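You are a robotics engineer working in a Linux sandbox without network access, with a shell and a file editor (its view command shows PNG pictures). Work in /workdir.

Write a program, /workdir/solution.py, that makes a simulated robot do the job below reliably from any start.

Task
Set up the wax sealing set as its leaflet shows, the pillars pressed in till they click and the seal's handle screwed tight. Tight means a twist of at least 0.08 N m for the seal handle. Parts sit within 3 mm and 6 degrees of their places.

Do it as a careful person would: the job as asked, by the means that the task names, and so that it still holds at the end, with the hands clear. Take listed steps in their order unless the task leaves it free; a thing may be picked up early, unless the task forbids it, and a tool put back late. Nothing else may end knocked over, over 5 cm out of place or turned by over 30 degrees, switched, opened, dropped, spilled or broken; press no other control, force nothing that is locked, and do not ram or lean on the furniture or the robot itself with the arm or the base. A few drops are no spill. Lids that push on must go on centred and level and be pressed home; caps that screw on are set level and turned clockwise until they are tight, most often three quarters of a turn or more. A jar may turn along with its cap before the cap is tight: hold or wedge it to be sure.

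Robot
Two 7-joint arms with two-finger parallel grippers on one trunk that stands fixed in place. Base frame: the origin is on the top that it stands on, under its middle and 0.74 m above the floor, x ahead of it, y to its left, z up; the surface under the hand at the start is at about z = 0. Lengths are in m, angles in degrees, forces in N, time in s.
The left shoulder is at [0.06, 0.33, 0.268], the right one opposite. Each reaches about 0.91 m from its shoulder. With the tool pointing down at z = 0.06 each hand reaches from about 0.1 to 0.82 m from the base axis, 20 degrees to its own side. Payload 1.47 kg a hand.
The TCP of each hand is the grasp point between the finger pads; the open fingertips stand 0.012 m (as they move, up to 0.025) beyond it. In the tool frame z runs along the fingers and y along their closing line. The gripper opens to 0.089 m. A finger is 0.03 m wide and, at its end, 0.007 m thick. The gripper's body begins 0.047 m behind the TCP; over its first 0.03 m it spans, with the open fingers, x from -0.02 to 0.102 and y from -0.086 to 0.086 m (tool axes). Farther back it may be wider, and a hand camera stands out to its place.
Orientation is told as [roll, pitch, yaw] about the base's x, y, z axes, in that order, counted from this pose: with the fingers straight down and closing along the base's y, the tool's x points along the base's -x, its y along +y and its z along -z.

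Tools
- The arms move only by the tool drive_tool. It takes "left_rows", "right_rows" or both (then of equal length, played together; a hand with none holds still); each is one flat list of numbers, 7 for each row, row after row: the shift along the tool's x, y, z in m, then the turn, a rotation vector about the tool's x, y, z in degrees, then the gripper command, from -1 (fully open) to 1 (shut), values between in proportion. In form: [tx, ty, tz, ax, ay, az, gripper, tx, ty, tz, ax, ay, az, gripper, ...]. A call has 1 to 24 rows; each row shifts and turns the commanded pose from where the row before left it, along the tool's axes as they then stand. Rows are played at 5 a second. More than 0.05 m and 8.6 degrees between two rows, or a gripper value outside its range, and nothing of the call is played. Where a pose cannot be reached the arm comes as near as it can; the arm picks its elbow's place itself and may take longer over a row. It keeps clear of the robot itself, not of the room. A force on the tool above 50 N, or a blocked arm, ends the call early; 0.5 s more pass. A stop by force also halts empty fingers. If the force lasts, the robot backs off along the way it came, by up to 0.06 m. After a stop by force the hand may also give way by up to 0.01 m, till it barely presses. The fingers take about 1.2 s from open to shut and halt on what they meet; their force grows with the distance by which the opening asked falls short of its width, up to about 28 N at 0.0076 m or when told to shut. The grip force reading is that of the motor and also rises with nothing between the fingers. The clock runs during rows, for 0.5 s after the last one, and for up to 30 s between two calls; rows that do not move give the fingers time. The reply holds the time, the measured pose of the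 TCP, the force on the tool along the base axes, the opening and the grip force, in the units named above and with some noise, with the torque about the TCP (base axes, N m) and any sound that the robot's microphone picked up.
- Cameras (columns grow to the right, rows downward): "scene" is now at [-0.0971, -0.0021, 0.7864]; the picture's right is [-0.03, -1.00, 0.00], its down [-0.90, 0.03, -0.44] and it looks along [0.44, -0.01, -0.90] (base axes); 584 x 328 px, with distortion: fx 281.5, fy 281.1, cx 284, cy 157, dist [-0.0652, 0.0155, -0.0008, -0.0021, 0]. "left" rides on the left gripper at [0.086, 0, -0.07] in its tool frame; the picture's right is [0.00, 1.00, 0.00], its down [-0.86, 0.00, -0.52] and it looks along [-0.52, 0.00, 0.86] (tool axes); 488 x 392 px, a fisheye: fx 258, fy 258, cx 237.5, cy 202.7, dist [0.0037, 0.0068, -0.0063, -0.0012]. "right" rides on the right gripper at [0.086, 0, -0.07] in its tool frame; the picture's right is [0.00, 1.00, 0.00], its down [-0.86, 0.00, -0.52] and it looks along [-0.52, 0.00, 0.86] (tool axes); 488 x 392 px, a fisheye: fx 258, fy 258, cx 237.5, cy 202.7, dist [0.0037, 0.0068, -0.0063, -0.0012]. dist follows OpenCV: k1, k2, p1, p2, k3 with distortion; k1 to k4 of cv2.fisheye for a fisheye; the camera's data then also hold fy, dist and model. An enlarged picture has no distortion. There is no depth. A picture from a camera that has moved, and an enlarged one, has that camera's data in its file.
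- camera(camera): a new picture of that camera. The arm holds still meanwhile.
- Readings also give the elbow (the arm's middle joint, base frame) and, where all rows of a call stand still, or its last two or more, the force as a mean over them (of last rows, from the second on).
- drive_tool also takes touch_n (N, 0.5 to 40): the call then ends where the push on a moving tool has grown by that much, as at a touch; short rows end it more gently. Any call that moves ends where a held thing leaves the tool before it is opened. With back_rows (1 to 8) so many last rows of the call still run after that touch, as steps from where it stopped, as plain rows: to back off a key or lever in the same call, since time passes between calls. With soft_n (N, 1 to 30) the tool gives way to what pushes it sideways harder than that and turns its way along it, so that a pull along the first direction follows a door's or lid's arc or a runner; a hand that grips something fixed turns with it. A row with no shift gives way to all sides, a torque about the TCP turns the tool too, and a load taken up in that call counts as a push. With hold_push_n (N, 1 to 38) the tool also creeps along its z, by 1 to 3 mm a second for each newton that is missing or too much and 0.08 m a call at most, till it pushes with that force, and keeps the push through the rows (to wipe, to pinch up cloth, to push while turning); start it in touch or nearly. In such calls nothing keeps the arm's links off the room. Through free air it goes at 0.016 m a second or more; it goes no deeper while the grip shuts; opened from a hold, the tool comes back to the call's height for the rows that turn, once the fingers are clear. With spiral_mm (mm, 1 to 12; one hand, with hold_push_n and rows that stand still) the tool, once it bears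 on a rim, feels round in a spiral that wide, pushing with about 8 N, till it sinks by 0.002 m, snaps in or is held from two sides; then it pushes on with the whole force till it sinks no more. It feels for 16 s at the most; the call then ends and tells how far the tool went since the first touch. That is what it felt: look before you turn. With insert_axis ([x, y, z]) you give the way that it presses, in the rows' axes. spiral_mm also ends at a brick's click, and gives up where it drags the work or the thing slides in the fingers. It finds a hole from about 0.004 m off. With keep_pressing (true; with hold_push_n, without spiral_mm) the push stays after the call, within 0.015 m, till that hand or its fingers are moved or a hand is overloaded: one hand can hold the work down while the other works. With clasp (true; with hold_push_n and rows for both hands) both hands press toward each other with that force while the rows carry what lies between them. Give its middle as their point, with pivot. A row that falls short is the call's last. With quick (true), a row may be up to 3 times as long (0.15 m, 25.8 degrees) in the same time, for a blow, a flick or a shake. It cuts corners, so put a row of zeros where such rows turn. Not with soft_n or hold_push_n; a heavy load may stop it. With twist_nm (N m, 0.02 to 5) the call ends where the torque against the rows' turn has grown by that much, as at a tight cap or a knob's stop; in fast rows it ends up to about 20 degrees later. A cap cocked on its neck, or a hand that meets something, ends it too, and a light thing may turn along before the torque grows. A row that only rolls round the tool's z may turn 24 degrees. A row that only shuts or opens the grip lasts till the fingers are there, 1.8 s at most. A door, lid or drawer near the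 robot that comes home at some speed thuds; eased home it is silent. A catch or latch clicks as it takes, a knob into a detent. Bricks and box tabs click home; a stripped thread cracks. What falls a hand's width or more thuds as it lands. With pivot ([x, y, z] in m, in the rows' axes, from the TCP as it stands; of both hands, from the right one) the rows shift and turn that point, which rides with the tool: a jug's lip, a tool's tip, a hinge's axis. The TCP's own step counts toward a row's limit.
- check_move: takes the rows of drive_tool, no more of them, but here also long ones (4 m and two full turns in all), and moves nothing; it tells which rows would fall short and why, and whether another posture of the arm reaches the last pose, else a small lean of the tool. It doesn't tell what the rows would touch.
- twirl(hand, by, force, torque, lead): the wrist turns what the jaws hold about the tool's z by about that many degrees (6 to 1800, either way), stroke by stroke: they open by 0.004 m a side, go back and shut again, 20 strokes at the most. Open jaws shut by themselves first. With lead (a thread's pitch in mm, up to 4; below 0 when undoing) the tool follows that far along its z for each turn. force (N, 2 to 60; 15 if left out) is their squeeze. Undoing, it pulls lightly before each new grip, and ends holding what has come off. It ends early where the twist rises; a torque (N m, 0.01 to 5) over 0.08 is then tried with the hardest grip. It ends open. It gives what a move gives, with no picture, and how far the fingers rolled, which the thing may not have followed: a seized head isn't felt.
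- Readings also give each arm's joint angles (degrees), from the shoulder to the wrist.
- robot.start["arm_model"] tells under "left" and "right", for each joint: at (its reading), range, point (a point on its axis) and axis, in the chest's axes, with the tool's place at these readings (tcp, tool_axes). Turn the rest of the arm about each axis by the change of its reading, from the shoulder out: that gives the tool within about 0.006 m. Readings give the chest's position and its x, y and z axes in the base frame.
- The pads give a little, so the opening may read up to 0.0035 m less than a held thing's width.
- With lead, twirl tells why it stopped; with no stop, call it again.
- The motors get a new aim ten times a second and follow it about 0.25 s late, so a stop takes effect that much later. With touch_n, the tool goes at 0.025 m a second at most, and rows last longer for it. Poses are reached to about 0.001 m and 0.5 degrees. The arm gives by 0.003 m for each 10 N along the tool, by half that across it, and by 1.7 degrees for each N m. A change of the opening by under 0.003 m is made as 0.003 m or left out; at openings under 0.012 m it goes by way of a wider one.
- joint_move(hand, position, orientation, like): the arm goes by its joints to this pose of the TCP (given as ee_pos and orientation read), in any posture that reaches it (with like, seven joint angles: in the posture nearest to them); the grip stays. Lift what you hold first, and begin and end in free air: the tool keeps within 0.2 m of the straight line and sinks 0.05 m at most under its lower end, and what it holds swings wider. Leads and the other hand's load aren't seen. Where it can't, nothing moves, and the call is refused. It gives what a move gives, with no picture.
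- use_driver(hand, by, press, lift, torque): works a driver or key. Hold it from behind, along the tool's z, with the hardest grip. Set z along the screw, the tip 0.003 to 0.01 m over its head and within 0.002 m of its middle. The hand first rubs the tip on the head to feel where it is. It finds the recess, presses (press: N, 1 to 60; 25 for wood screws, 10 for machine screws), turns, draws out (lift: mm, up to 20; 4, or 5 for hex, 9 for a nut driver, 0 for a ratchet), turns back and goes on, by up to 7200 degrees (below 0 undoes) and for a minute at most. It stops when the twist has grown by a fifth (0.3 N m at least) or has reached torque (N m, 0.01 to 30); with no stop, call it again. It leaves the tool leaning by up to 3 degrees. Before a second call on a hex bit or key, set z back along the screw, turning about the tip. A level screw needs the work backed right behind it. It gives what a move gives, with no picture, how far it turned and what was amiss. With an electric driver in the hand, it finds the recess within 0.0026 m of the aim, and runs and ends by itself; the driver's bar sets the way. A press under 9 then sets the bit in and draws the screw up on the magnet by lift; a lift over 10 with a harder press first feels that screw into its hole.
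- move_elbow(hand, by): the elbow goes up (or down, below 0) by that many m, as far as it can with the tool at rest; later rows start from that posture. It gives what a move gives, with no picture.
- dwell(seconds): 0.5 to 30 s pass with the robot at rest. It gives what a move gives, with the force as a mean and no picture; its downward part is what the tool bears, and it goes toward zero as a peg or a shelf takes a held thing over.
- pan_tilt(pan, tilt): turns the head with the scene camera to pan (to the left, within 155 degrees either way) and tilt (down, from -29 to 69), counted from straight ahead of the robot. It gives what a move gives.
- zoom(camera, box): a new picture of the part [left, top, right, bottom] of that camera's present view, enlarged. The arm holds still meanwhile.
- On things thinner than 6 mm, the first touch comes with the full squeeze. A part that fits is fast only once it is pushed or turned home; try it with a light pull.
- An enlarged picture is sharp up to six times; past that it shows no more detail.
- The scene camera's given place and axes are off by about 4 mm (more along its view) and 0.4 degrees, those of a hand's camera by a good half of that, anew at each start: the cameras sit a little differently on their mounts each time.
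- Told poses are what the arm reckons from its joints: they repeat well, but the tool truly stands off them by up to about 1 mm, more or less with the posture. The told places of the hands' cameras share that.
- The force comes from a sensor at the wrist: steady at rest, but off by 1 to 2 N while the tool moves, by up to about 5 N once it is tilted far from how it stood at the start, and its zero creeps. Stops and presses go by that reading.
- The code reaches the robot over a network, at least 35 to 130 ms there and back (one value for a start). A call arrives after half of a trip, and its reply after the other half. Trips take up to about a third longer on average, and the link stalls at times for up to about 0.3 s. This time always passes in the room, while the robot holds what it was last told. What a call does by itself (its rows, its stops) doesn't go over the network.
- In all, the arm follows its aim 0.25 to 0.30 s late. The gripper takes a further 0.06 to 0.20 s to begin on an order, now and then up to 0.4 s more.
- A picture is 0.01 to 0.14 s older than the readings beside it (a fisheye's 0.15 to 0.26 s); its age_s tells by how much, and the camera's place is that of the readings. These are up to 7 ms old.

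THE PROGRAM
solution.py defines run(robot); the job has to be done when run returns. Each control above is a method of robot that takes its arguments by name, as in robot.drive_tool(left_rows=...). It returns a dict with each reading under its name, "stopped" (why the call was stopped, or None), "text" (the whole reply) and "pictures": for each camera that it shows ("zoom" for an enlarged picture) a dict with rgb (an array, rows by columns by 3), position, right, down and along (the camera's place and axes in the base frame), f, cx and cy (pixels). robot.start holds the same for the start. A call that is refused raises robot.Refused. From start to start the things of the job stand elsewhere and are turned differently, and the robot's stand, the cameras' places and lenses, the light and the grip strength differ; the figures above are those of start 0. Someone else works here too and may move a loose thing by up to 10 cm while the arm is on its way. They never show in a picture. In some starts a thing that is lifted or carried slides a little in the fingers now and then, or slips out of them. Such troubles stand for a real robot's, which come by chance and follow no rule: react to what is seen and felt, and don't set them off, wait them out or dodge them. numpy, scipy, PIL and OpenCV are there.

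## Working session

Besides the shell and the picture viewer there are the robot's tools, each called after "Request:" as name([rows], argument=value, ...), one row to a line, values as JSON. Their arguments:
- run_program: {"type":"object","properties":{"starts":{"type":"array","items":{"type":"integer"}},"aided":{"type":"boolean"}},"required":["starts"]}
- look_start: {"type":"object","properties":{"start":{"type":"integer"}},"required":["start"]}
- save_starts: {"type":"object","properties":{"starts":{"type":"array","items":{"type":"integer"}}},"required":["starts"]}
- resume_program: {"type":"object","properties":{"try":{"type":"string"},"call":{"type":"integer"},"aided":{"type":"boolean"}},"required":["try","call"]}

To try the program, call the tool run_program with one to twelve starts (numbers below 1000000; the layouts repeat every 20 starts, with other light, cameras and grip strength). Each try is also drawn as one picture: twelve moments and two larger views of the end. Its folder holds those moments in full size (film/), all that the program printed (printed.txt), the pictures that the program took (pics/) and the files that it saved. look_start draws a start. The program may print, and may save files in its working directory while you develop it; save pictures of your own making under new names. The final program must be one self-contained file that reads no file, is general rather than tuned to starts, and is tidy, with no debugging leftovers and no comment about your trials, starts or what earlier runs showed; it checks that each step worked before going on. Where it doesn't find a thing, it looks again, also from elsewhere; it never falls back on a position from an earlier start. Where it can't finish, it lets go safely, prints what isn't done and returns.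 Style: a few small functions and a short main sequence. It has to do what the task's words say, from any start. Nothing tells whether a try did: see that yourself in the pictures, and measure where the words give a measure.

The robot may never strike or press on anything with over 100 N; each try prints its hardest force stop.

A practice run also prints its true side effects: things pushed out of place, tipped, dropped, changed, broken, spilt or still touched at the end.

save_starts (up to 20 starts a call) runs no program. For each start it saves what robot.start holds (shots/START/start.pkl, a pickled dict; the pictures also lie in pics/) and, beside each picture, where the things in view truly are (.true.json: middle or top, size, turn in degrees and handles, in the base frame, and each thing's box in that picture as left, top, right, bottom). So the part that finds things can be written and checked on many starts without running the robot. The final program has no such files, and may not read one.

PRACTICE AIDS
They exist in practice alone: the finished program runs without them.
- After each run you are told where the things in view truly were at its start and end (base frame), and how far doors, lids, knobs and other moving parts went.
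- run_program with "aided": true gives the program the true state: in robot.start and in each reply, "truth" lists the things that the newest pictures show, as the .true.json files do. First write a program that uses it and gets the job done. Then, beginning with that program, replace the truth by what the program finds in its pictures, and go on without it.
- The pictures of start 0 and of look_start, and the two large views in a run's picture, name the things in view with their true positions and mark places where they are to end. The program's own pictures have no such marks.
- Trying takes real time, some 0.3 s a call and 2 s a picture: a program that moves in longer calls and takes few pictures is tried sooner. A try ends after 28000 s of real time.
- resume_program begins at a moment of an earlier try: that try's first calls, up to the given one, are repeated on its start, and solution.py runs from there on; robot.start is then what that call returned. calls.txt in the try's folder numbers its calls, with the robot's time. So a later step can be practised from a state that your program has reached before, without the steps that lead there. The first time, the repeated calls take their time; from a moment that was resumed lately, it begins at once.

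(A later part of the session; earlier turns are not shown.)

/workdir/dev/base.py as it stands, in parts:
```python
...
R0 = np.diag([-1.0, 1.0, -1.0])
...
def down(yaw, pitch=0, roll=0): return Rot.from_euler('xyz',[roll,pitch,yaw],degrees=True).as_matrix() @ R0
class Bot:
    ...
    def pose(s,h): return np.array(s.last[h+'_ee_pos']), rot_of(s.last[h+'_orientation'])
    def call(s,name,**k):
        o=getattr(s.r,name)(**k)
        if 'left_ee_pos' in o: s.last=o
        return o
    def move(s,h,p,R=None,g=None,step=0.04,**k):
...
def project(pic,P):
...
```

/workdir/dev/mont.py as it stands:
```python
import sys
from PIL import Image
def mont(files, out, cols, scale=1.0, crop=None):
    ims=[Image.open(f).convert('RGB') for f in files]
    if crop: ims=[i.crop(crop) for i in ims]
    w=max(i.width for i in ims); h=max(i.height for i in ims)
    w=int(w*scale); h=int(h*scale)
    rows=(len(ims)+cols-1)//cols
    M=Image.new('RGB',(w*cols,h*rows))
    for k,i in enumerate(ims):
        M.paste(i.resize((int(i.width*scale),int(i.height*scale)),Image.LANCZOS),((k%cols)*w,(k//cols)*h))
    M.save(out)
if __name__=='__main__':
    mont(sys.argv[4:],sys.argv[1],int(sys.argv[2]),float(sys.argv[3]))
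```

```bash
cd /workdir/runs/004_start0; head -c 3500 printed.txt
```

```text
{'stopped': None, 'text': 'right hand would fall short: row 3 (row 3: the arm is stretched; short by 0.241 m and 0.0 degrees; no clear posture reaches the last pose from here)', 'right hand would fall short': 'row 3 (row 3: the arm is stretched; short by 0.241 m and 0.0 degrees; no clear posture reaches the last pose from here)', 'pictures': {}}
stopped stopped in row 12 (right hand): the arm was blocked (forearm on something outside); the commanded pose is now the measured one
 [0.2884, -0.1285, 0.0942] [107.2, -44.6, -69.0, 156.2, -51.7, 57.1, -175.7] [0.1641, -0.499, 0.4901] 0.0889 [-0.1, 0.1, 0.2]
stopped stopped in row 2 (right hand): the arm was blocked; the commanded pose is now the measured one
-1 [0.2907, -0.1202, 0.0875] [112.7, -44.2, -72.8, 154.5, -54.1, 57.6, -173.7] [0.1811, -0.4889, 0.489] 0.0889 [0.0, 0.0, -0.1]
stopped in row 4 (right hand): the arm was blocked (forearm on something outside); the commanded pose is now the measured one
stopped stopped in row 2 (right hand): the arm was blocked (forearm on something outside); the commanded pose is now the measured one
-0.5 [0.2853, -0.1177, 0.0429] [121.7, -44.5, -85.9, 155.3, -64.3, 52.6, -172.7] [0.2109, -0.475, 0.4802] 0.0667 [-0.1, 0.1, 0.5]
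stopped in row 14 (right hand): the force on the tool changed by as much as was asked; the commanded pose now lies on the row's line, as far along as the tool got
stopped stopped in row 1 (right hand): the arm was blocked (forearm on something outside); the commanded pose is now the measured one
0 [0.2801, -0.1185, 0.0326] [123.8, -49.1, -88.6, 155.8, -69.9, 55.5, -173.0] [0.2263, -0.4839, 0.4611] 0.0441 [0.2, 0.0, 0.3]
stopped in row 7 (right hand): the force on the tool changed by as much as was asked; the commanded pose now lies on the row's line, as far along as the tool got
stopped stopped in row 1 (right hand): the arm was blocked (forearm on something outside); the commanded pose is now the measured one
0.4 [0.2764, -0.127, 0.0333] [120.7, -49.8, -87.1, 157.4, -70.1, 55.9, -175.0] [0.2191, -0.494, 0.4589] 0.0269 [0.0, 0.1, 0.3]
stopped in row 3 (right hand): the force on the tool changed by as much as was asked; the commanded pose now lies on the row's line, as far along as the tool got
stopped stopped in row 1 (right hand): the arm was blocked (forearm on something outside); the commanded pose is now the measured one
0.7 [0.2796, -0.1197, 0.0339] [124.0, -51.5, -87.7, 155.9, -71.8, 58.7, -173.6] [0.231, -0.4899, 0.452] 0.0129 [-0.1, -0.4, 0.7]
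stopped in row 3 (right hand): the force on the tool changed by as much as was asked; the commanded pose now lies on the row's line, as far along as the tool got
stopped stopped in row 1 (right hand): the arm was blocked (forearm on something outside); the commanded pose is now the measured one
1 [0.2795, -0.1174, 0.0331] [125.5, -54.2, -88.1, 155.3, -73.5, 61.6, -173.2] [0.2399, -0.4921, 0.4411] 0.0 [0.3, 0.0, 0.2]
stopped in row 4 (right hand): the force on the tool changed by as much as was asked; the commanded pose now lies on the row's line, as far along as the tool got
time_s: 35.2
left_ee_pos: [0.3316, 0.418, 0.2999]
left_orientation: [0.1, -0.1, 0.1]
left_wrist_force: [0.0, 0.1, -0.6]
left_ft_torque: [-0.02, 0.02, 0.0]
left_grip_width: 0.0889
left_gripper_force: 0.0
left_joint angles: [49.3, -59.9, -40.9, 135.6, -34.8, 95.6, -158.0]
left_elbow: [-0.0659, 0.5301, 0.449]
right_ee_pos: [0.2795, -0.1174, 0.0331]
right_orientation: [-1.9, 2.8, 90.3]
right_wrist_force: [0.3, 0.0, 0
```

View /workdir/runs/004_start0/film.png

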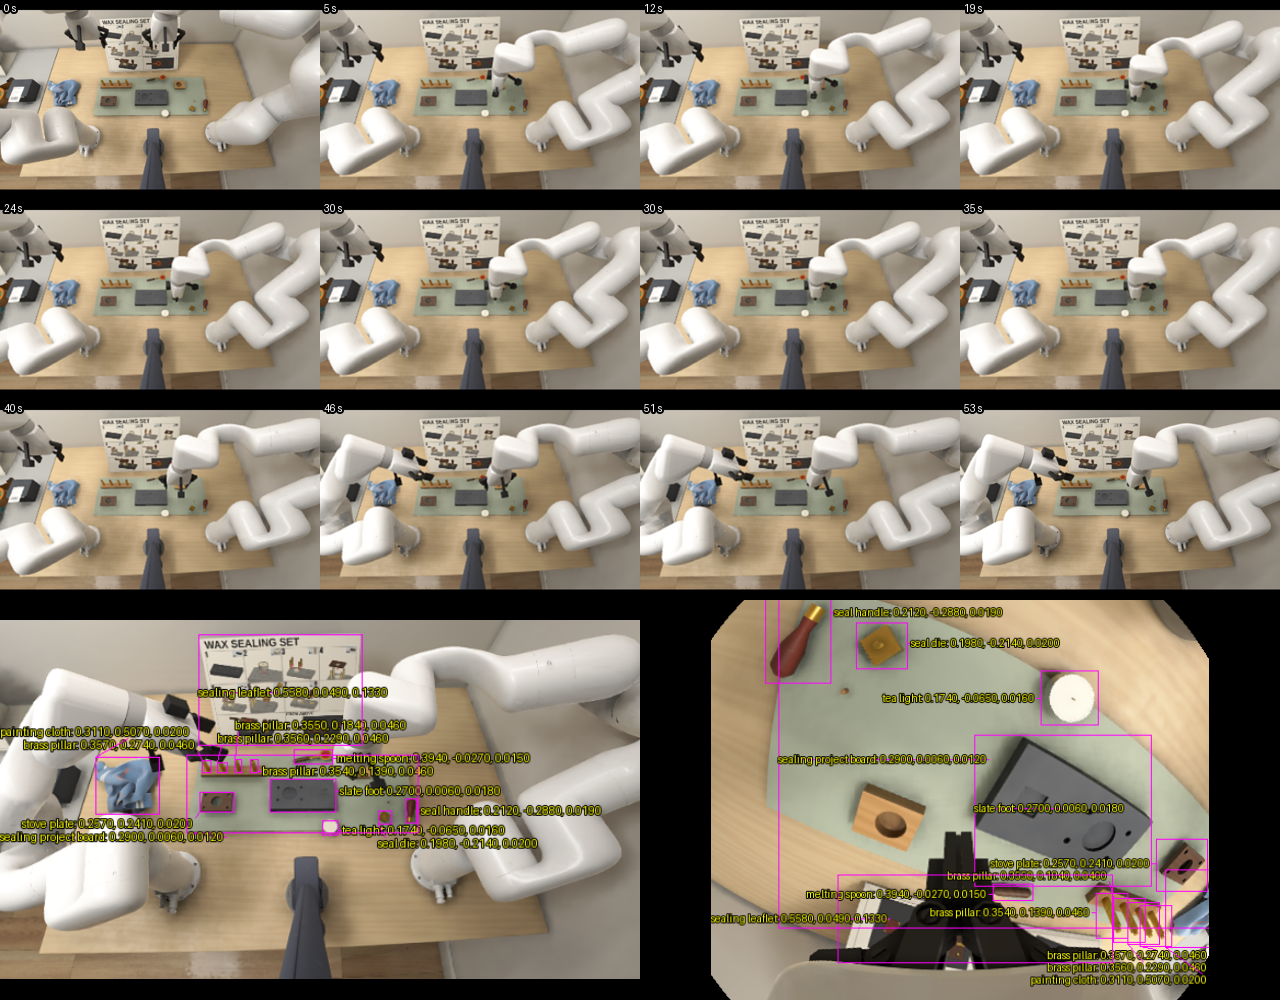

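```bash
cd /workdir; cat >> dev/base.py <<'E'
class Kin:
    def __init__(s,start,h):
        m=start['arm_model'][h]; s.q0=np.array(m['at']); s.rng=np.array(m['range'])
        C=np.array(start['chest axes']).T; c=np.array(start['chest position'])
        s.pt=np.array(m['point'])@C.T+c; s.ax=np.array(m['axis'])@C.T; s.ax/=np.linalg.norm(s.ax,axis=1)[:,None]
        s.tcp=C@np.array(m['tcp'])+c; s.R=C@np.array(m['tool_axes']).T
    def fk(s,q):
        R=np.eye(3); t=np.zeros(3); P=[];A=[]
        for i in range(7):
            P.append(R@s.pt[i]+t); A.append(R@s.ax[i])
            Ri=cv2.Rodrigues(s.ax[i]*np.radians(q[i]-s.q0[i]))[0]
            t=t+R@(s.pt[i]-Ri@s.pt[i]); R=R@Ri
        p=R@s.tcp+t; P=np.array(P);A=np.array(A)
        J=np.vstack([np.cross(A,p-P).T,A.T])
        return p,R@s.R,J,P,A
    def ik(s,q,p,R,it=30,pull=None,W=np.ones(7)):
        q=np.array(q,float)
        for k in range(it):
            pp,RR,J,P,A=s.fk(q)
            e=np.r_[p-pp,cv2.Rodrigues(R@RR.T)[0].ravel()]
            Ji=W[:,None]*J.T@np.linalg.inv(J*W@J.T+1e-6*np.eye(6))
            dq=Ji@e
            if pull is not None: dq+=(np.eye(7)-Ji@J)@pull(q)
            q+=np.degrees(dq*min(1,0.3/(np.abs(dq).max()+1e-9)))
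        return q
E
cat dev/base.py > solution.py; cat >> solution.py <<'E'
def run(robot):
    b=Bot(robot); log=[]
    def st(h,tag=''):
        print(h,tag,b.last['time_s'],b.last[h+'_ee_pos'],b.last[h+'_orientation'],b.last[h+'_joint angles'],b.last[h+'_elbow'],b.last['stopped']); log.append((h,tag,{k:v for k,v in b.last.items() if k!='pictures'}))
    st('left')
    for p,y in [([0.33,0.2,0.3],-60),([0.3,0.1,0.25],-120),([0.3,0.1,0.15],-200),([0.25,0.25,0.15],-200),([0.25,0.25,0.15],-270),([0.25,0.25,0.15],-180),([0.3,0.4,0.3],-180)]:
        b.move('left',p,down(y)); st('left','mv')
    o=b.call('move_elbow',hand='left',by=0.1); st('left','elb'); print(o['text'][:200])
    b.move('left',[0.3,0.4,0.25]); st('left','mv')
    b.move('left',[0.3,0.4,0.3]); st('left','mv')
    st('right')
    for p,y in [([0.33,-0.05,0.3],-60),([0.3,0.1,0.25],-120),([0.3,0.1,0.15],-200),([0.3,-0.1,0.15],-200),([0.3,-0.1,0.15],-270),([0.3,-0.1,0.15],-180),([0.3,-0.25,0.15],-180),([0.3,-0.25,0.08],-180),([0.26,-0.25,0.08],-180),([0.22,-0.25,0.08],-180),([0.35,-0.05,0.2],-180)]:
        b.move('right',p,down(y)); st('right','mv')
    K=Kin(robot.start,'right')
    p,R=b.pose('right'); q=np.array(b.last['right_joint angles'])
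    q2=K.ik(q,p,R,pull=lambda q:np.radians([0,0,25-q[2],0,0,0,0])*0.7,it=100); print(q2)
    o=b.call('joint_move',hand='right',position=list(p),orientation=b.last['right_orientation'],like=[float(v) for v in q2]); st('right','jm'); print(o['text'][:200])
    b.move('right',[0.35,-0.05,0.15]); st('right','mv')
    b.move('right',[0.35,-0.05,0.2]); st('right','mv')
    q2[6]-=120; p,R=K.fk(q2)[:2]
    o=b.call('joint_move',hand='right',position=list(p),orientation=list(Rot.from_matrix(R@R0).as_euler('xyz',degrees=True)),like=[float(v) for v in q2]); st('right','jm'); print(q2)
    pickle.dump(log,open('log.pkl','wb'))
E
```

```text
(no output)
```

Request:
run_program(starts=[0])

```text
start 0: the program ran to its end; ended at 40 s after 25 calls; force stops 0; side effects: pressed on wallx- with the arm or base; picture: runs/005_start0/film.png
truly, at the start (base frame, m): slate foot middle [0.27, 0.006, 0.018], turned -92.0 degrees; tea light middle [0.174, -0.065, 0.016], turned 78.0 degrees; stove plate middle [0.257, 0.241, 0.02], turned -92.0 degrees; melting spoon middle [0.394, -0.027, 0.015], turned 100.0 degrees; seal die middle [0.198, -0.214, 0.02], turned -129.0 degrees; brass pillar middle [0.357, 0.274, 0.046], turned -92.0 degrees; brass pillar middle [0.356, 0.229, 0.046], turned -92.0 degrees; brass pillar middle [0.355, 0.184, 0.046], turned -92.0 degrees; brass pillar middle [0.354, 0.139, 0.046], turned -92.0 degrees; seal handle middle [0.212, -0.288, 0.019], turned 165.0 degrees; sealing leaflet middle [0.558, 0.049, 0.133], turned -89.0 degrees; sealing project board middle [0.29, 0.006, 0.012], turned -92.0 degrees; painting cloth middle [0.311, 0.507, 0.02], its own corners [[0.293, 0.504, 0.001], [0.252, 0.426, 0.007], [0.356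, 0.477, 0.001], [0.405, 0.613, 0.018]], 29% lying open
truly, at the end (base frame, m): slate foot middle [0.27, 0.006, 0.018], turned -92.0 degrees; tea light middle [0.174, -0.065, 0.016], turned 78.0 degrees; stove plate middle [0.257, 0.241, 0.02], turned -92.0 degrees; melting spoon middle [0.394, -0.027, 0.015], turned 100.0 degrees; seal die middle [0.198, -0.214, 0.02], turned -129.0 degrees; brass pillar middle [0.357, 0.274, 0.046], turned -92.0 degrees; brass pillar middle [0.356, 0.229, 0.046], turned -92.0 degrees; brass pillar middle [0.355, 0.184, 0.046], turned -92.0 degrees; brass pillar middle [0.354, 0.139, 0.046], turned -92.0 degrees; seal handle middle [0.212, -0.288, 0.019], turned 165.0 degrees; sealing project board middle [0.29, 0.006, 0.012], turned -92.0 degrees; sealing leaflet middle [0.558, 0.049, 0.133], turned -89.0 degrees; painting cloth middle [0.311, 0.507, 0.02], its own corners [[0.293, 0.504, 0.001], [0.252, 0.426, 0.007], [0.356, 0.477, 0.001], [0.405, 0.613, 0.018]], 29% lying open
, 118.8, -5.2, 51.9, 84.5] [0.1241, -0.251, 0.548] None
right mv 19.9 [0.3, -0.1006, 0.1496] [-0.1, -0.2, 159.9] [31.3, -21.2, 12.2, 151.3, 6.1, 49.6, 58.9] [0.0051, -0.3509, 0.56] None
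right mv 22.3 [0.2999, -0.0995, 0.15] [0.1, 0.1, 89.8] [20.6, -22.2, 23.2, 150.8, 11.1, 50.4, 125.2] [-0.009, -0.3342, 0.558] None
right mv 25.2 [0.2999, -0.0993, 0.1499] [0.2, 0.1, -179.8] [34.2, -20.9, 9.7, 151.1, 4.3, 49.5, 40.4] [0.0091, -0.354, 0.56] None
right mv 26.6 [0.2999, -0.2505, 0.1498] [-0.4, -0.1, 180.0] [24.0, -40.6, -6.3, 164.6, -4.4, 55.9, 21.8] [-0.0761, -0.3971, 0.524] None
right mv 27.6 [0.2995, -0.2499, 0.0795] [0.2, -0.2, -179.9] [23.7, -28.5, -6.4, 170.7, -5.1, 38.0, 22.0] [-0.0231, -0.3731, 0.5511] None
right mv 28.5 [0.2604, -0.2501, 0.08] [0.1, 0.4, -179.9] [24.7, -40.9, -3.9, 177.8, -4.2, 42.8, 24.6] [-0.0771, -0.3969, 0.5239] None
stopped stopped in row 2 (right hand): the arm was blocked (forearm on something outside); the commanded pose is now the measured one
right mv 30.3 [0.2336, -0.2568, 0.0827] [1.1, 0.0, 178.9] [38.1, -53.7, -22.5, 181.0, -23.7, 53.5, 40.3] [-0.0911, -0.4739, 0.4811] stopped in row 2 (right hand): the arm was blocked (forearm on something outside); the commanded pose is now the measured one
stopped stopped in row 2 (right hand): the arm was blocked; the commanded pose is now the measured one
right mv 31.1 [0.234, -0.2554, 0.0828] [0.9, 0.0, 178.9] [38.4, -53.4, -22.4, 180.8, -23.6, 53.2, 40.4] [-0.089, -0.474, 0.4819] stopped in row 2 (right hand): the arm was blocked; the commanded pose is now the measured one
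[  8.1397499  -54.04284979  25.         180.87837933  24.16619603
  53.3952136    9.44924037]
right jm 32.8 [0.2341, -0.2551, 0.0827] [1.0, 0.0, 178.8] [8.6, -53.7, 24.5, 180.9, 23.5, 53.1, 10.1] [-0.149, -0.3401, 0.4802] None
time_s: 32.8
left_ee_pos: [0.2959, 0.2374, 0.272]
left_orientation: [-0.7, 0.4, -117.9]
left_wrist_force: [-0.4, 0.0, -0.6]
left_ft_torque: [0.0, -0.05, 0.0]
left_grip_width: 0.0889
left_gripper_force
right mv 34.9 [0.349, -0.0498, 0.1505] [1.0, -0.1, 178.8] [-2.6, -8.9, 46.3, 137.2, 7.6, 50.0, 39.6] [0.0519, -0.2922, 0.563] None
right mv 35.9 [0.3497, -0.0505, 0.2] [0.9, 0.1, 178.8] [-1.4, -14.6, 43.3, 132.6, 10.8, 59.1, 36.5] [0.0241, -0.2931, 0.5609] None
right jm 39.5 [0.2341, -0.2549, 0.0826] [-0.5, -1.0, -61.1] [9.9, -53.3, 22.8, 180.9, 21.7, 52.6, -108.6] [-0.146, -0.345, 0.4821] None
[   8.1397499   -54.04284979   25.          180.87837933   24.16619603
   53.3952136  -110.55075963]
```

```bash
cd /workdir/runs/005_start0; head -16 printed.txt | cut -c1-330; cd /workdir; python3 - <<'E'
import sys,pickle; sys.path.insert(0,'dev')
from base import *
np.set_printoptions(precision=1,suppress=True,linewidth=200)
s=pickle.load(open('shots/0/start.pkl','rb')); log=pickle.load(open('runs/005_start0/log.pkl','rb'))
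for (h0,t0,a),(h,t,b) in zip(log,log[1:]):
    if t!='mv' or h!=h0: continue
    K=Kin(s,h); q=np.array(a[h+'_joint angles']); p0,Ra=K.fk(q)[:2]; qb=np.array(b[h+'_joint angles']); p1,Rb=K.fk(qb)[:2]
    rv=Rot.from_matrix(Ra.T@Rb).as_rotvec()
    for i in range(1,31): q=K.ik(q,p0+(p1-p0)*i/30,Ra@Rot.from_rotvec(rv*i/30).as_matrix(),it=2)
    print(h,'fk err mm',(p1-b[h+'_ee_pos'])*1000,'pred',q,'true-pred',qb-q)
E
```

```text
left  0.0 [0.3928, 0.2456, 0.3055] [0.0, -0.1, 0.1] [66.1, -36.7, -38.9, 128.5, -22.4, 82.2, -143.6] [0.032, 0.4739, 0.5269] None
left mv 2.2 [0.3304, 0.2002, 0.2999] [0.0, -0.2, -60.1] [94.3, -57.9, -43.0, 133.8, -35.4, 94.3, -175.4] [0.1129, 0.555, 0.4559] None
left mv 4.4 [0.3002, 0.1059, 0.253] [-0.1, 0.0, -115.9] [175.5, -115.1, -29.2, 128.1, -70.5, 152.1, -175.3] [0.3458, 0.3269, 0.1848] None
left mv 5.2 [0.299, 0.1063, 0.2527] [0.0, 0.1, -116.3] [175.4, -115.1, -29.3, 128.4, -70.3, 152.0, -175.5] [0.3458, 0.3269, 0.1848] None
left mv 5.9 [0.2977, 0.1079, 0.2519] [0.0, 0.1, -116.3] [175.2, -115.3, -29.3, 128.8, -70.0, 152.0, -175.2] [0.346, 0.3281, 0.1839] None
left mv 6.7 [0.2969, 0.1089, 0.2522] [0.0, 0.1, -116.8] [175.1, -115.3, -29.2, 128.9, -69.6, 152.0, -175.5] [0.3459, 0.3289, 0.184] None
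left mv 7.5 [0.2953, 0.1104, 0.2519] [-0.2, 0.6, -117.4] [175.1, -115.1, -29.4, 128.9, -69.0, 152.2, -175.4] [0.346, 0.3288, 0.185] None
left mv 8.3 [0.2951, 0.1155, 0.2528] [-0.6, 0.3, -117.8] [174.6, -115.2, -29.0, 129.0, -67.9, 152.3, -175.5] [0.3458, 0.3322, 0.1848] None
left elb 9.1 [0.295, 0.1154, 0.2528] [-0.7, 0.4, -117.9] [174.6, -115.2, -29.1, 128.9, -67.9, 152.3, -175.5] [0.346, 0.3309, 0.1851] None
time_s: 9.1
left_ee_pos: [0.295, 0.1154, 0.2528]
left_orientation: [-0.7, 0.4, -117.9]
left_wrist_force: [0.4, -0.1, 0.1]
left_ft_torque: [0.02, 0.06, 0.0]
left_grip_width: 0.0889
left_gripper_force: 
left fk err mm [-0.4 -0.2 -0. ] pred [  81.1  -49.2  -37.7  135.   -27.5   87.6 -184.6] true-pred [13.2 -8.7 -5.3 -1.2 -7.9  6.7  9.2]
left fk err mm [0.1 0.1 0. ] pred [ 117.6  -58.5  -52.6  135.9  -42.6   89.2 -211.8] true-pred [ 57.9 -56.6  23.4  -7.8 -27.9  62.9  36.5]
left fk err mm [-0.1  0.1  0. ] pred [ 175.5 -115.2  -29.2  128.4  -70.3  152.1 -175.4] true-pred [-0.1  0.1 -0.1  0.   0.  -0.1 -0.1]
left fk err mm [ 0.   0.1 -0. ] pred [ 175.2 -115.3  -29.3  128.8  -70.   152.  -175.2] true-pred [-0.  0. -0.  0.  0. -0. -0.]
left fk err mm [0.  0.3 0. ] pred [ 175.2 -115.3  -29.1  128.9  -69.6  152.1 -175.5] true-pred [-0.1  0.  -0.1  0.   0.  -0.1 -0. ]
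left fk err mm [0.2 0.3 0.1] pred [ 175.1 -115.1  -29.4  128.9  -69.   152.2 -175.4] true-pred [-0.  0. -0.  0.  0. -0. -0.]
left fk err mm [-0.1  0.1  0.2] pred [ 174.7 -115.2  -28.9  129.   -67.9  152.4 -175.5] true-pred [-0.1  0.  -0.1  0.   0.  -0.1 -0. ]
left fk err mm [-0.3 -0.  -0.2] pred [ 172.1 -116.2  -27.4  130.8  -64.3  153.3 -174.8] true-pred [-0.5  0.2 -0.4  0.1  0.  -0.4 -0.3]
left fk err mm [ 0.1 -0.  -0.1] pred [ 160.8 -115.9  -19.7  132.6  -48.9  157.  -174.8] true-pred [-1.2  0.3 -0.7  0.2 -0.4 -0.8 -1.1]
right fk err mm [ 0.7 -0.1 -0.3] pred [ 32.5 -17.9  11.7 122.9   3.6  74.7 -77.2] true-pred [-0.1 -0.   0.1 -0.   0.   0.  -0. ]
right fk err mm [-0.3  0.5  0.3] pred [ 35.2   3.9  26.4 109.2  -1.8  67.2   2.2] true-pred [-0.3  0.   0.3 -0.  -0.   0.   0. ]
right fk err mm [0.1 0.4 0. ] pred [ 39.9  10.2  21.9 118.8  -5.2  51.9  84.5] true-pred [-0.1  0.   0.1 -0.  -0.   0.   0. ]
right fk err mm [ 0.  -0.1  0.1] pred [ 32.3 -21.1  11.2 151.3   5.6  49.6  59.3] true-pred [-1.  -0.1  1.  -0.   0.5  0.  -0.4]
right fk err mm [-0.2  0.7  0.3] pred [ 19.8 -22.3  24.  150.8  11.5  50.5 124.9] true-pred [ 0.8  0.1 -0.8  0.  -0.4 -0.1  0.3]
right fk err mm [0.5 0.2 0.6] pred [ 35.3 -20.8   8.6 151.1   3.8  49.5  40.8] true-pred [-1.1 -0.1  1.1 -0.   0.5  0.  -0.4]
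right fk err mm [ 0.2  0.  -0. ] pred [ 23.4 -40.6  -5.6 164.6  -3.9  55.9  21.4] true-pred [ 0.6 -0.  -0.7 -0.  -0.5  0.   0.4]
right fk err mm [0.  0.  0.3] pred [ 24.  -28.5  -6.8 170.7  -5.4  38.   22.2] true-pred [-0.3  0.   0.4  0.   0.3 -0.  -0.2]
right fk err mm [0.  0.3 0.1] pred [ 24.8 -40.9  -4.1 177.8  -4.4  42.8  24.7] true-pred [-0.1  0.   0.2  0.   0.2 -0.  -0.1]
right fk err mm [-0.1  0.2 -0.1] pred [ 25.2 -51.9  -2.3 181.7  -3.4  50.7  27.2] true-pred [ 12.9  -1.8 -20.2  -0.7 -20.3   2.8  13.1]
right fk err mm [0.7 0.3 0.5] pred [ 38.4 -53.4 -22.4 180.8 -23.6  53.2  40.4] true-pred [-0.  0.  0.  0.  0. -0. -0.]
right fk err mm [-0.1  0.  -0.4] pred [ -4.   -9.1  47.6 137.2   8.   50.   39.3] true-pred [ 1.4  0.2 -1.3  0.  -0.4 -0.   0.3]
right fk err mm [0.3 0.2 0.6] pred [ -1.7 -14.7  43.5 132.6  10.9  59.1  36.4] true-pred [ 0.3  0.1 -0.2  0.  -0.1 -0.   0.1]
```

```bash
cd /workdir; mkdir -p src; cat > src/a_geom.py <<'E'
import cv2
import numpy as np
from scipy import ndimage
from scipy.spatial.transform import Rotation

X, Y, Z = np.eye(3)
DOWN = np.diag([-1.0, 1.0, -1.0])


class Trouble(Exception):
    """A step did not work out."""


# ---------------------------------------------------------------- geometry

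def unit(v):
    return v / max(np.linalg.norm(v), 1e-12)


def spin(axis, degrees):
    return cv2.Rodrigues(unit(np.asarray(axis, float)) * np.radians(degrees))[0]


def pose(p=(0, 0, 0), R=np.eye(3)):
    T = np.eye(4)
    T[:3, :3], T[:3, 3] = R, p
    return T


def turn(axis, degrees):
    return pose(R=spin(axis, degrees))


def inverse(T):
    return pose(-T[:3, :3].T @ T[:3, 3], T[:3, :3].T)


def apply(T, points):
    return np.asarray(points) @ T[:3, :3].T + T[:3, 3]


def shifted(T, by):
    return pose(T[:3, 3] + by, T[:3, :3])


def rotvec(R):
    return Rotation.from_matrix(R).as_rotvec()


def angle(a, b):
    return np.degrees(np.arctan2(np.linalg.norm(np.cross(a, b)), a @ b))


def swing(a, b):
    """The least rotation that takes direction a to direction b."""
    return spin(np.cross(a, b) + 1e-12 * X, angle(a, b))


def upright(p, yaw):
    """A tool pose with the fingers down; at yaw 0 its camera is on the robot's side."""
    return pose(p, spin(Z, yaw) @ DOWN)

E
cat > src/b_arm.py <<'E'

# ---------------------------------------------------------------- arms

ELBOW_OUT = 0.385
OPEN = 0.089


class Arm:
    """One arm: its kinematics, and moves that keep the elbow up and in."""

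    def __init__(self, rig, side):
        self.rig, self.side, self.grip = rig, side, -1.0
        self.sign = 1 if side == "left" else -1
        start = rig.robot.start
        model = start["arm_model"][side]
        chest = pose(start["chest position"], np.transpose(start["chest axes"]))
        self.q0, self.limits = np.array(model["at"]), np.array(model["range"])
        self.points = apply(chest, model["point"])
        self.axes = np.array([unit(chest[:3, :3] @ a) for a in model["axis"]])
        self.tool0 = chest @ pose(model["tcp"], Rotation.from_matrix(np.transpose(model["tool_axes"])).as_matrix())
        self.aim = self.tool

    def read(self, name):
        return np.array(self.rig.last[f"{self.side}_{name}"], float)

    @property
    def tool(self):
        R = Rotation.from_euler("xyz", self.read("orientation"), degrees=True).as_matrix()
        return pose(self.read("ee_pos"), R @ DOWN)

    def forward(self, q):
        """Tool pose, and a point and the axis of each joint."""
        R, t, points, axes = np.eye(3), np.zeros(3), [], []
        for point, axis, change in zip(self.points, self.axes, np.radians(q - self.q0)):
            points.append(R @ point + t)
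            axes.append(R @ axis)
            R = R @ cv2.Rodrigues(axis * change)[0]
            t = points[-1] - R @ point
        return pose(t, R) @ self.tool0, np.array(points), np.array(axes)

    def follow(self, q, goal, rounds, tuck=0.0):
        """Least joint motion to the goal, as the controller does it; tuck draws the elbow up and in."""
        for _ in range(rounds):
            T, points, axes = self.forward(q)
            error = np.r_[goal[:3, 3] - T[:3, 3], cv2.Rodrigues(goal[:3, :3] @ T[:3, :3].T)[0].ravel()]
            J = np.vstack([np.cross(axes, T[:3, 3] - points).T, axes.T])
            Ji = J.T @ np.linalg.inv(J @ J.T + 1e-5 * np.eye(6))
            pull = np.zeros(7)
            pull[:3] = tuck * np.cross(axes[:3], points[3] - points[:3]) @ [0, -0.3 * self.sign, 1]
            step = Ji @ (error - J @ pull) + pull
            q = q + np.degrees(step / max(1.0, np.abs(step).max() / 0.4))
        return q, np.linalg.norm(error)

    def slack(self, q):
        """Degrees left to the nearest joint limit; an elbow that stands out to the side counts alike."""
        elbow = self.forward(q)[1][3]
        return min((q - self.limits[:, 0]).min(), (self.limits[:, 1] - q).min(),
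                   500 * (ELBOW_OUT - self.sign * elbow[1]))

    def posture(self, goal):
        """Joint angles for a tool pose, or None where it is out of reach."""
        wrist = goal[:3, 3] - 0.2 * goal[:3, 2] - self.points[1]
        q = np.array([np.degrees(np.arctan2(wrist[1], wrist[0])) * self.axes[0, 2], -10, 0, 125, 0, 60, 0.0])
        now = self.forward(q)[0][:3, :3]
        left = (swing(now[:, 2], goal[:3, 2]) @ now).T @ goal[:3, :3]
        q[6] = np.degrees(np.arctan2(left[1, 0], left[0, 0])) * (self.axes[6] @ self.tool0[:3, 2])
        q, error = self.follow(self.follow(q, goal, 14, tuck=3.0)[0], goal, 3)
        q[6] = (q[6] + 180) % 360 - 180
        return q if error < 1e-3 and self.slack(q) > 2 else None

    def call(self, name, **options):
        reply = self.rig.call(name, **options)
        self.aim = self.tool
        return reply

    def play(self, path, **options):
        """Drives through the poses, one row each."""
        rows, last = [], self.aim
        for T in path:
            step = inverse(last) @ T
            rows += [*step[:3, 3], *np.degrees(rotvec(step[:3, :3])), self.grip]
            last = T
        reply = self.call("drive_tool", **{f"{self.side}_rows": [float(v) for v in rows]}, **options)
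        if not reply["stopped"] and not options.keys() & {"hold_push_n", "soft_n"}:
            self.aim = last
        return reply

    def line(self, goal, step=0.03, extra_turn=0):
        """Poses on the straight way to the goal."""
        start = self.aim
        lean = rotvec(swing(start[:3, 2], goal[:3, 2]))
        roll = np.degrees(rotvec(start[:3, :3].T @ cv2.Rodrigues(-lean)[0] @ goal[:3, :3])[2]) + extra_turn
        shift = goal[:3, 3] - start[:3, 3]
        n = int(max(np.linalg.norm(shift) / step, (abs(roll) + np.degrees(np.linalg.norm(lean))) / 8)) + 1
        return [pose(start[:3, 3] + s * shift, cv2.Rodrigues(s * lean)[0] @ start[:3, :3] @ spin(Z, s * roll))
                for s in np.arange(1, n + 1) / n]

    def slide(self, goal, step=0.03, **options):
        """A short straight move. Tells why it was stopped, or None."""
        path = self.line(goal, step)
        for i in range(0, len(path), 24):
            stopped = self.play(path[i:i + 24], **options)["stopped"]
            if stopped:
                return stopped
        return None

    def rearrange(self, q, goal):
        angles = Rotation.from_matrix(goal[:3, :3] @ DOWN).as_euler("xyz", degrees=True)
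        self.call("joint_move", hand=self.side, position=goal[:3, 3].tolist(), orientation=angles.tolist(), like=q.tolist())

    def sweep(self, goal):
        """A long straight move in free air, the wrist turning the way that its range allows."""
        q_goal = self.posture(goal)
        if q_goal is None:
            raise Trouble(f"the {self.side} hand cannot reach {goal[:3, 3].round(3)}")
        for _ in range(8):
            q = self.read("joint angles")
            roll = rotvec(self.aim[:3, :3].T @ swing(goal[:3, 2], self.aim[:3, 2]) @ goal[:3, :3])[2]
            wanted = (q_goal[6] - q[6]) * (self.axes[6] @ self.tool0[:3, 2])
            path = self.line(goal, 0.035, 360 * round((wanted - np.degrees(roll)) / 360))
            good = 0
            for T in path[:24]:
                q = self.follow(q, T, 3)[0]
                if self.slack(q) < 1:
                    break
                good += 1
            if good and self.play(path[:good])["stopped"]:
                raise Trouble(f"the {self.side} arm was stopped: {self.rig.last['stopped']}")
            if good == len(path):
                break
            if good < 24:
                ahead = next(T for T in path[good + 1:] + [goal] if self.posture(T) is not None)
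                self.rearrange(self.posture(ahead), ahead)
        if np.linalg.norm(self.forward(q_goal)[1][3] - self.read("elbow")) > 0.05:
            self.rearrange(q_goal, goal)

    def jaws(self, width):
        """Sets the opening; 0 squeezes."""
        self.grip = float(np.clip(1 - 2 * width / OPEN, -1, 1))
        self.play([self.aim])
        return float(self.read("grip_width"))

E
cat > dev/rig0.py <<'E'
import pickle
class Rig:
    def __init__(self, robot):
        self.robot, self.last = robot, robot.start
        self.left, self.right = Arm(self,'left'), Arm(self,'right')
    def call(self, name, **options):
        reply = getattr(self.robot, name)(**options)
        if "left_ee_pos" in reply: self.last = reply
        return reply
def save(pic,name):
    cv2.imwrite(name+'.png',pic['rgb'][:,:,::-1]); pickle.dump(pic,open(name+'.pkl','wb'))
def st(a,tag=''):
    L=a.rig.last; h=a.side
    print(h,tag,L['time_s'],L[h+'_ee_pos'],L[h+'_orientation'],L[h+'_joint angles'],L[h+'_elbow'],L[h+'_grip_width'],L[h+'_wrist_force'],(L['stopped'] or '')[:90])
def truth(rig,name): return [t for t in rig.robot.start['truth'] if t['name']==name]
E
cat src/a_geom.py src/b_arm.py dev/rig0.py > solution.py; cat >> solution.py <<'E'
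def run(robot):
    g=Rig(robot); L,R=g.left,g.right
    for i,(pan,tilt) in enumerate([(-50,20),(0,10),(50,20),(-110,35)]):
        g.call('pan_tilt',pan=pan,tilt=tilt); save(g.call('camera',camera='scene')['pictures']['scene'],f'room{i}')
    g.call('pan_tilt',pan=0,tilt=64)
    R.sweep(upright([0.27,-0.14,0.15],180)); st(R)
    for w in [0.089,0.075,0.06,0.045,0.03,0.015,0]:
        R.slide(upright([0.27,-0.16,0.04],180)); R.jaws(w); 
        R.slide(upright([0.27,-0.16,0.015],180),0.002,touch_n=2); g.call('dwell',seconds=0.5); st(R,w)
    R.sweep(upright([0.3,-0.1,0.2],180)); st(R)
    Rl=spin(Z,90)@spin(Y,-58.7)@DOWN
    Rl=spin(Z,-90)@spin(Y,-58.7)@DOWN@spin(Z,0)
    ax=np.array([-0.52,0,0.854]); 
    Rl=spin(Z,90)@spin(Y,58.7+62.6)@DOWN
    print(Rl@ax)
    L.sweep(upright([0.35,0.25,0.3],90)); st(L)
    T=pose([0.3,0.15,0.2],spin(X,-90)@spin(Z,90)@DOWN); print(L.posture(T), T[:3,:3]@ax, apply(T,[0.086,0,-0.07]))
    T=pose([0.3,0.15,0.3],spin(X,-58.7)@spin(Z,-90)@DOWN); print(L.posture(T), T[:3,:3]@ax, apply(T,[0.086,0,-0.07]))
    T=pose([0.3,0.16,0.24],spin(X,-90)@spin(Z,90)@spin(X,0)@DOWN)
    T=pose([0.3,0.17,0.25],spin(X,-90)@spin(Z,180)@DOWN)
    L.sweep(T); st(L); print(T[:3,:3]@ax, apply(T,[0.086,0,-0.07]))
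    for nm,yaw,w in [('a',180,0.089),('b',-90,0.089),('c',-90,0.04),('d',-90,0.012)]:
        R.sweep(upright([0.33,-0.1,0.19],yaw)); R.jaws(w); g.call('dwell',seconds=0.5); st(R)
        save(g.call('camera',camera='left')['pictures']['left'],'f'+nm)
        o=g.call('zoom',camera='left',box=[237-110,0,237+110,220]); save(o['pictures']['zoom'],nm)
        o=g.call('camera',camera='right'); save(o['pictures']['right'],'r'+nm)
E
```

```text
(no output)
```

Request:
run_program(starts=[0])

```text
start 0: the program ran to its end; ended at 80 s after 66 calls; force stops 0; side effects: none; picture: runs/006_start0/film.png
truly, at the start (base frame, m): slate foot middle [0.27, 0.006, 0.018], turned -92.0 degrees; tea light middle [0.174, -0.065, 0.016], turned 78.0 degrees; stove plate middle [0.257, 0.241, 0.02], turned -92.0 degrees; melting spoon middle [0.394, -0.027, 0.015], turned 100.0 degrees; seal die middle [0.198, -0.214, 0.02], turned -129.0 degrees; brass pillar middle [0.357, 0.274, 0.046], turned -92.0 degrees; brass pillar middle [0.356, 0.229, 0.046], turned -92.0 degrees; brass pillar middle [0.355, 0.184, 0.046], turned -92.0 degrees; brass pillar middle [0.354, 0.139, 0.046], turned -92.0 degrees; seal handle middle [0.212, -0.288, 0.019], turned 165.0 degrees; sealing leaflet middle [0.558, 0.049, 0.133], turned -89.0 degrees; sealing project board middle [0.29, 0.006, 0.012], turned -92.0 degrees; painting cloth middle [0.311, 0.507, 0.02], its own corners [[0.293, 0.504, 0.001], [0.252, 0.426, 0.007], [0.356, 0.477, 0.001], [0.405, 0.613, 0.018]], 29% lying open
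truly, at the end (base frame, m): slate foot middle [0.27, 0.006, 0.018], turned -92.0 degrees; tea light middle [0.174, -0.065, 0.016], turned 78.0 degrees; stove plate middle [0.257, 0.241, 0.02], turned -92.0 degrees; melting spoon middle [0.394, -0.027, 0.015], turned 100.0 degrees; seal die middle [0.198, -0.214, 0.02], turned -129.0 degrees; brass pillar middle [0.357, 0.274, 0.046], turned -92.0 degrees; brass pillar middle [0.356, 0.229, 0.046], turned -92.0 degrees; brass pillar middle [0.355, 0.184, 0.046], turned -92.0 degrees; brass pillar middle [0.354, 0.139, 0.046], turned -92.0 degrees; seal handle middle [0.212, -0.288, 0.019], turned 165.0 degrees; sealing project board middle [0.29, 0.006, 0.012], turned -92.0 degrees; sealing leaflet middle [0.558, 0.049, 0.133], turned -89.0 degrees; painting cloth middle [0.311, 0.507, 0.02], its own corners [[0.293, 0.504, 0.001], [0.252, 0.426, 0.007], [0.356, 0.477, 0.001], [0.405, 0.613, 0.018]], 29% lying open
-0.3011, 0.564] 0.0889 [0.3, -0.2, 0.4] 
right 0.075 27.3 [0.2699, -0.1602, 0.0252] [0.0, 0.0, -179.7] [9.4, -11.4, 34.6, 168.9, 17.8, 21.5, 26.6] [0.0401, -0.3029, 0.5641] 0.0749 [-0.2, -0.8, 1.1] 
right 0.06 32.4 [0.2695, -0.1603, 0.0291] [0.0, 0.0, 179.8] [10.0, -12.7, 34.3, 168.9, 18.7, 22.7, 26.5] [0.0329, -0.3051, 0.563] 0.0601 [0.0, -0.2, 0.4] 
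right 0.045 37.2 [0.2704, -0.16, 0.0314] [0.0, 0.0, -180.0] [10.3, -13.3, 34.0, 168.8, 18.8, 23.5, 26.1] [0.0299, -0.3061, 0.5631] 0.0449 [0.3, 0.1, 0.2] 
right 0.03 41.9 [0.2699, -0.1601, 0.0327] [0.0, 0.0, -180.0] [10.5, -13.8, 33.8, 168.8, 19.0, 23.9, 26.0] [0.0281, -0.306, 0.563] 0.03 [-0.1, 0.0, 0.4] 
right 0.015 46.8 [0.2698, -0.1602, 0.0331] [0.0, 0.0, -180.0] [10.6, -13.9, 33.7, 168.8, 19.1, 24.0, 26.0] [0.0271, -0.3071, 0.5631] 0.0148 [0.0, -0.2, 0.4] 
right 0 51.6 [0.2703, -0.1595, 0.0324] [0.0, 0.1, -180.0] [10.5, -13.5, 33.9, 168.8, 18.8, 23.6, 26.2] [0.0289, -0.3061, 0.563] 0.0 [0.2, -0.2, 0.4] 
right  53.4 [0.2999, -0.1002, 0.1998] [0.0, 0.1, 180.0] [11.9, -29.2, 29.3, 145.7, 15.7, 61.1, 30.3] [-0.0462, -0.3261, 0.5459] 0.0 [0.0, -0.1, 0.0] 
[-6.12236314e-17 -9.99857779e-01 -6.49270124e-04]
left  58.3 [0.3497, 0.2497, 0.3008] [-0.1, 0.0, 90.2] [-28.2, -43.3, 31.1, 135.5, 20.9, 83.7, -96.7] [-0.0748, 0.227, 0.5121] 0.0889 [0.3, -0.1, -0.4] 
[  -3.75505019   -4.51183723  -13.53400462  163.60141359   73.43945859
   95.10066038 -159.8098383 ] [ 3.18408168e-17 -8.54000000e-01 -5.20000000e-01] [0.3   0.22  0.286]
[-32.60915218 -49.51309799  18.90419768 156.81966489  66.99990462
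 100.29689132  61.06455695] [ 3.18408168e-17 -9.99857779e-01  6.49270124e-04] [0.3        0.25449076 0.26288288]
left  63.5 [0.2995, 0.1696, 0.2511] [90.2, 0.1, 179.9] [-32.0, -15.8, 8.6, 163.3, 70.8, 104.5, -60.6] [0.0391, 0.3069, 0.5641] 0.0889 [-1.0, -0.4, -1.7] 
[-5.20000000e-01 -8.54000000e-01 -1.15974052e-16] [0.386 0.24  0.25 ]
right  67.3 [0.3297, -0.1005, 0.1889] [0.0, 0.0, -180.0] [9.2, -22.7, 29.4, 143.2, 13.0, 57.6, 29.5] [-0.0141, -0.3159, 0.556] 0.0885 [0.3, 0.1, 0.3] 
right  72.3 [0.3296, -0.0996, 0.1894] [0.1, 0.0, -90.1] [24.5, -20.5, 15.2, 143.4, 6.2, 56.5, -54.5] [0.0039, -0.3399, 0.5601] 0.0885 [0.0, 0.1, 0.2] 
right  75.9 [0.3296, -0.0996, 0.1893] [0.1, 0.0, -90.1] [24.5, -20.5, 15.2, 143.4, 6.2, 56.5, -54.5] [0.0039, -0.3399, 0.5601] 0.0406 [0.1, 0.1, 0.1] 
right  79.3 [0.3296, -0.0996, 0.1893] [0.1, 0.0, -90.1] [24.5, -20.5, 15.2, 143.4, 6.2, 56.5, -54.5] [0.0039, -0.3399, 0.5601] 0.0125 [0.1, 0.1, 0.3]
```

```bash
cd /workdir/runs/006_start0; head -3 printed.txt; python3 /workdir/dev/mont.py /workdir/dev/m.png 2 0.8 room0.png room1.png room2.png room3.png; python3 - <<'E'
import sys,pickle; sys.path.insert(0,'/workdir/dev')
import numpy as np, cv2
from base import project, rot_of
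out=[]
for nm in 'abcd':
    pic=pickle.load(open(nm+'.pkl','rb'))
    # rectify onto the plane y=-0.1 : x right, z up, 2.4 px per mm
    xs=0.33+(np.arange(560)-280)/2000; zs=0.19+0.21-np.arange(500)/2000
    G=np.stack(np.broadcast_arrays(xs[None,:],-0.1,zs[:,None]),-1).reshape(-1,3)
    f=pickle.load(open('f'+nm+'.pkl','rb'))
    uv=project(f,G).reshape(500,560,2).astype(np.float32)
    im=cv2.remap(f['rgb'],uv[...,0],uv[...,1],cv2.INTER_CUBIC)
    uv=project(pic,G).reshape(500,560,2).astype(np.float32)
    im2=cv2.remap(pic['rgb'],uv[...,0],uv[...,1],cv2.INTER_CUBIC)
    im=np.where(im2.sum(2,keepdims=True)>0,im2,im)
    im=(255*(im/255)**0.6).astype(np.uint8)
    for k in range(0,560,40): im[:,k]=im[:,k]//2+(np.array([127,0,0]) if k==280 else np.array([0,90,0]))
    for k in range(20,500,40): im[k]=im[k]//2+(np.array([127,0,0]) if k==420 else np.array([0,90,0]))
    out.append(im)
cv2.imwrite('/workdir/dev/m2.png',np.vstack([np.hstack(out[:2]),np.hstack(out[2:])])[:,:,::-1])
E
```

```text
right  15.5 [0.2699, -0.1412, 0.15] [0.1, 0.0, 179.8] [14.3, -36.1, 28.1, 159.1, 19.6, 55.3, 26.4] [-0.077, -0.3389, 0.5319] 0.0889 [0.0, 0.3, 0.2] 
right 0.089 21.8 [0.2702, -0.16, 0.0202] [0.0, 0.0, 179.8] [8.5, -9.7, 35.3, 168.9, 16.6, 19.8, 27.9] [0.048, -0.3011, 0.564] 0.0889 [0.3, -0.2, 0.4] 
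right 0.075 27.3 [0.2699, -0.1602, 0.0252] [0.0, 0.0, -179.7] [9.4, -11.4, 34.6, 168.9, 17.8, 21.5, 26.6] [0.0401, -0.3029, 0.5641] 0.0749 [-0.2, -0.8, 1.1] 
```

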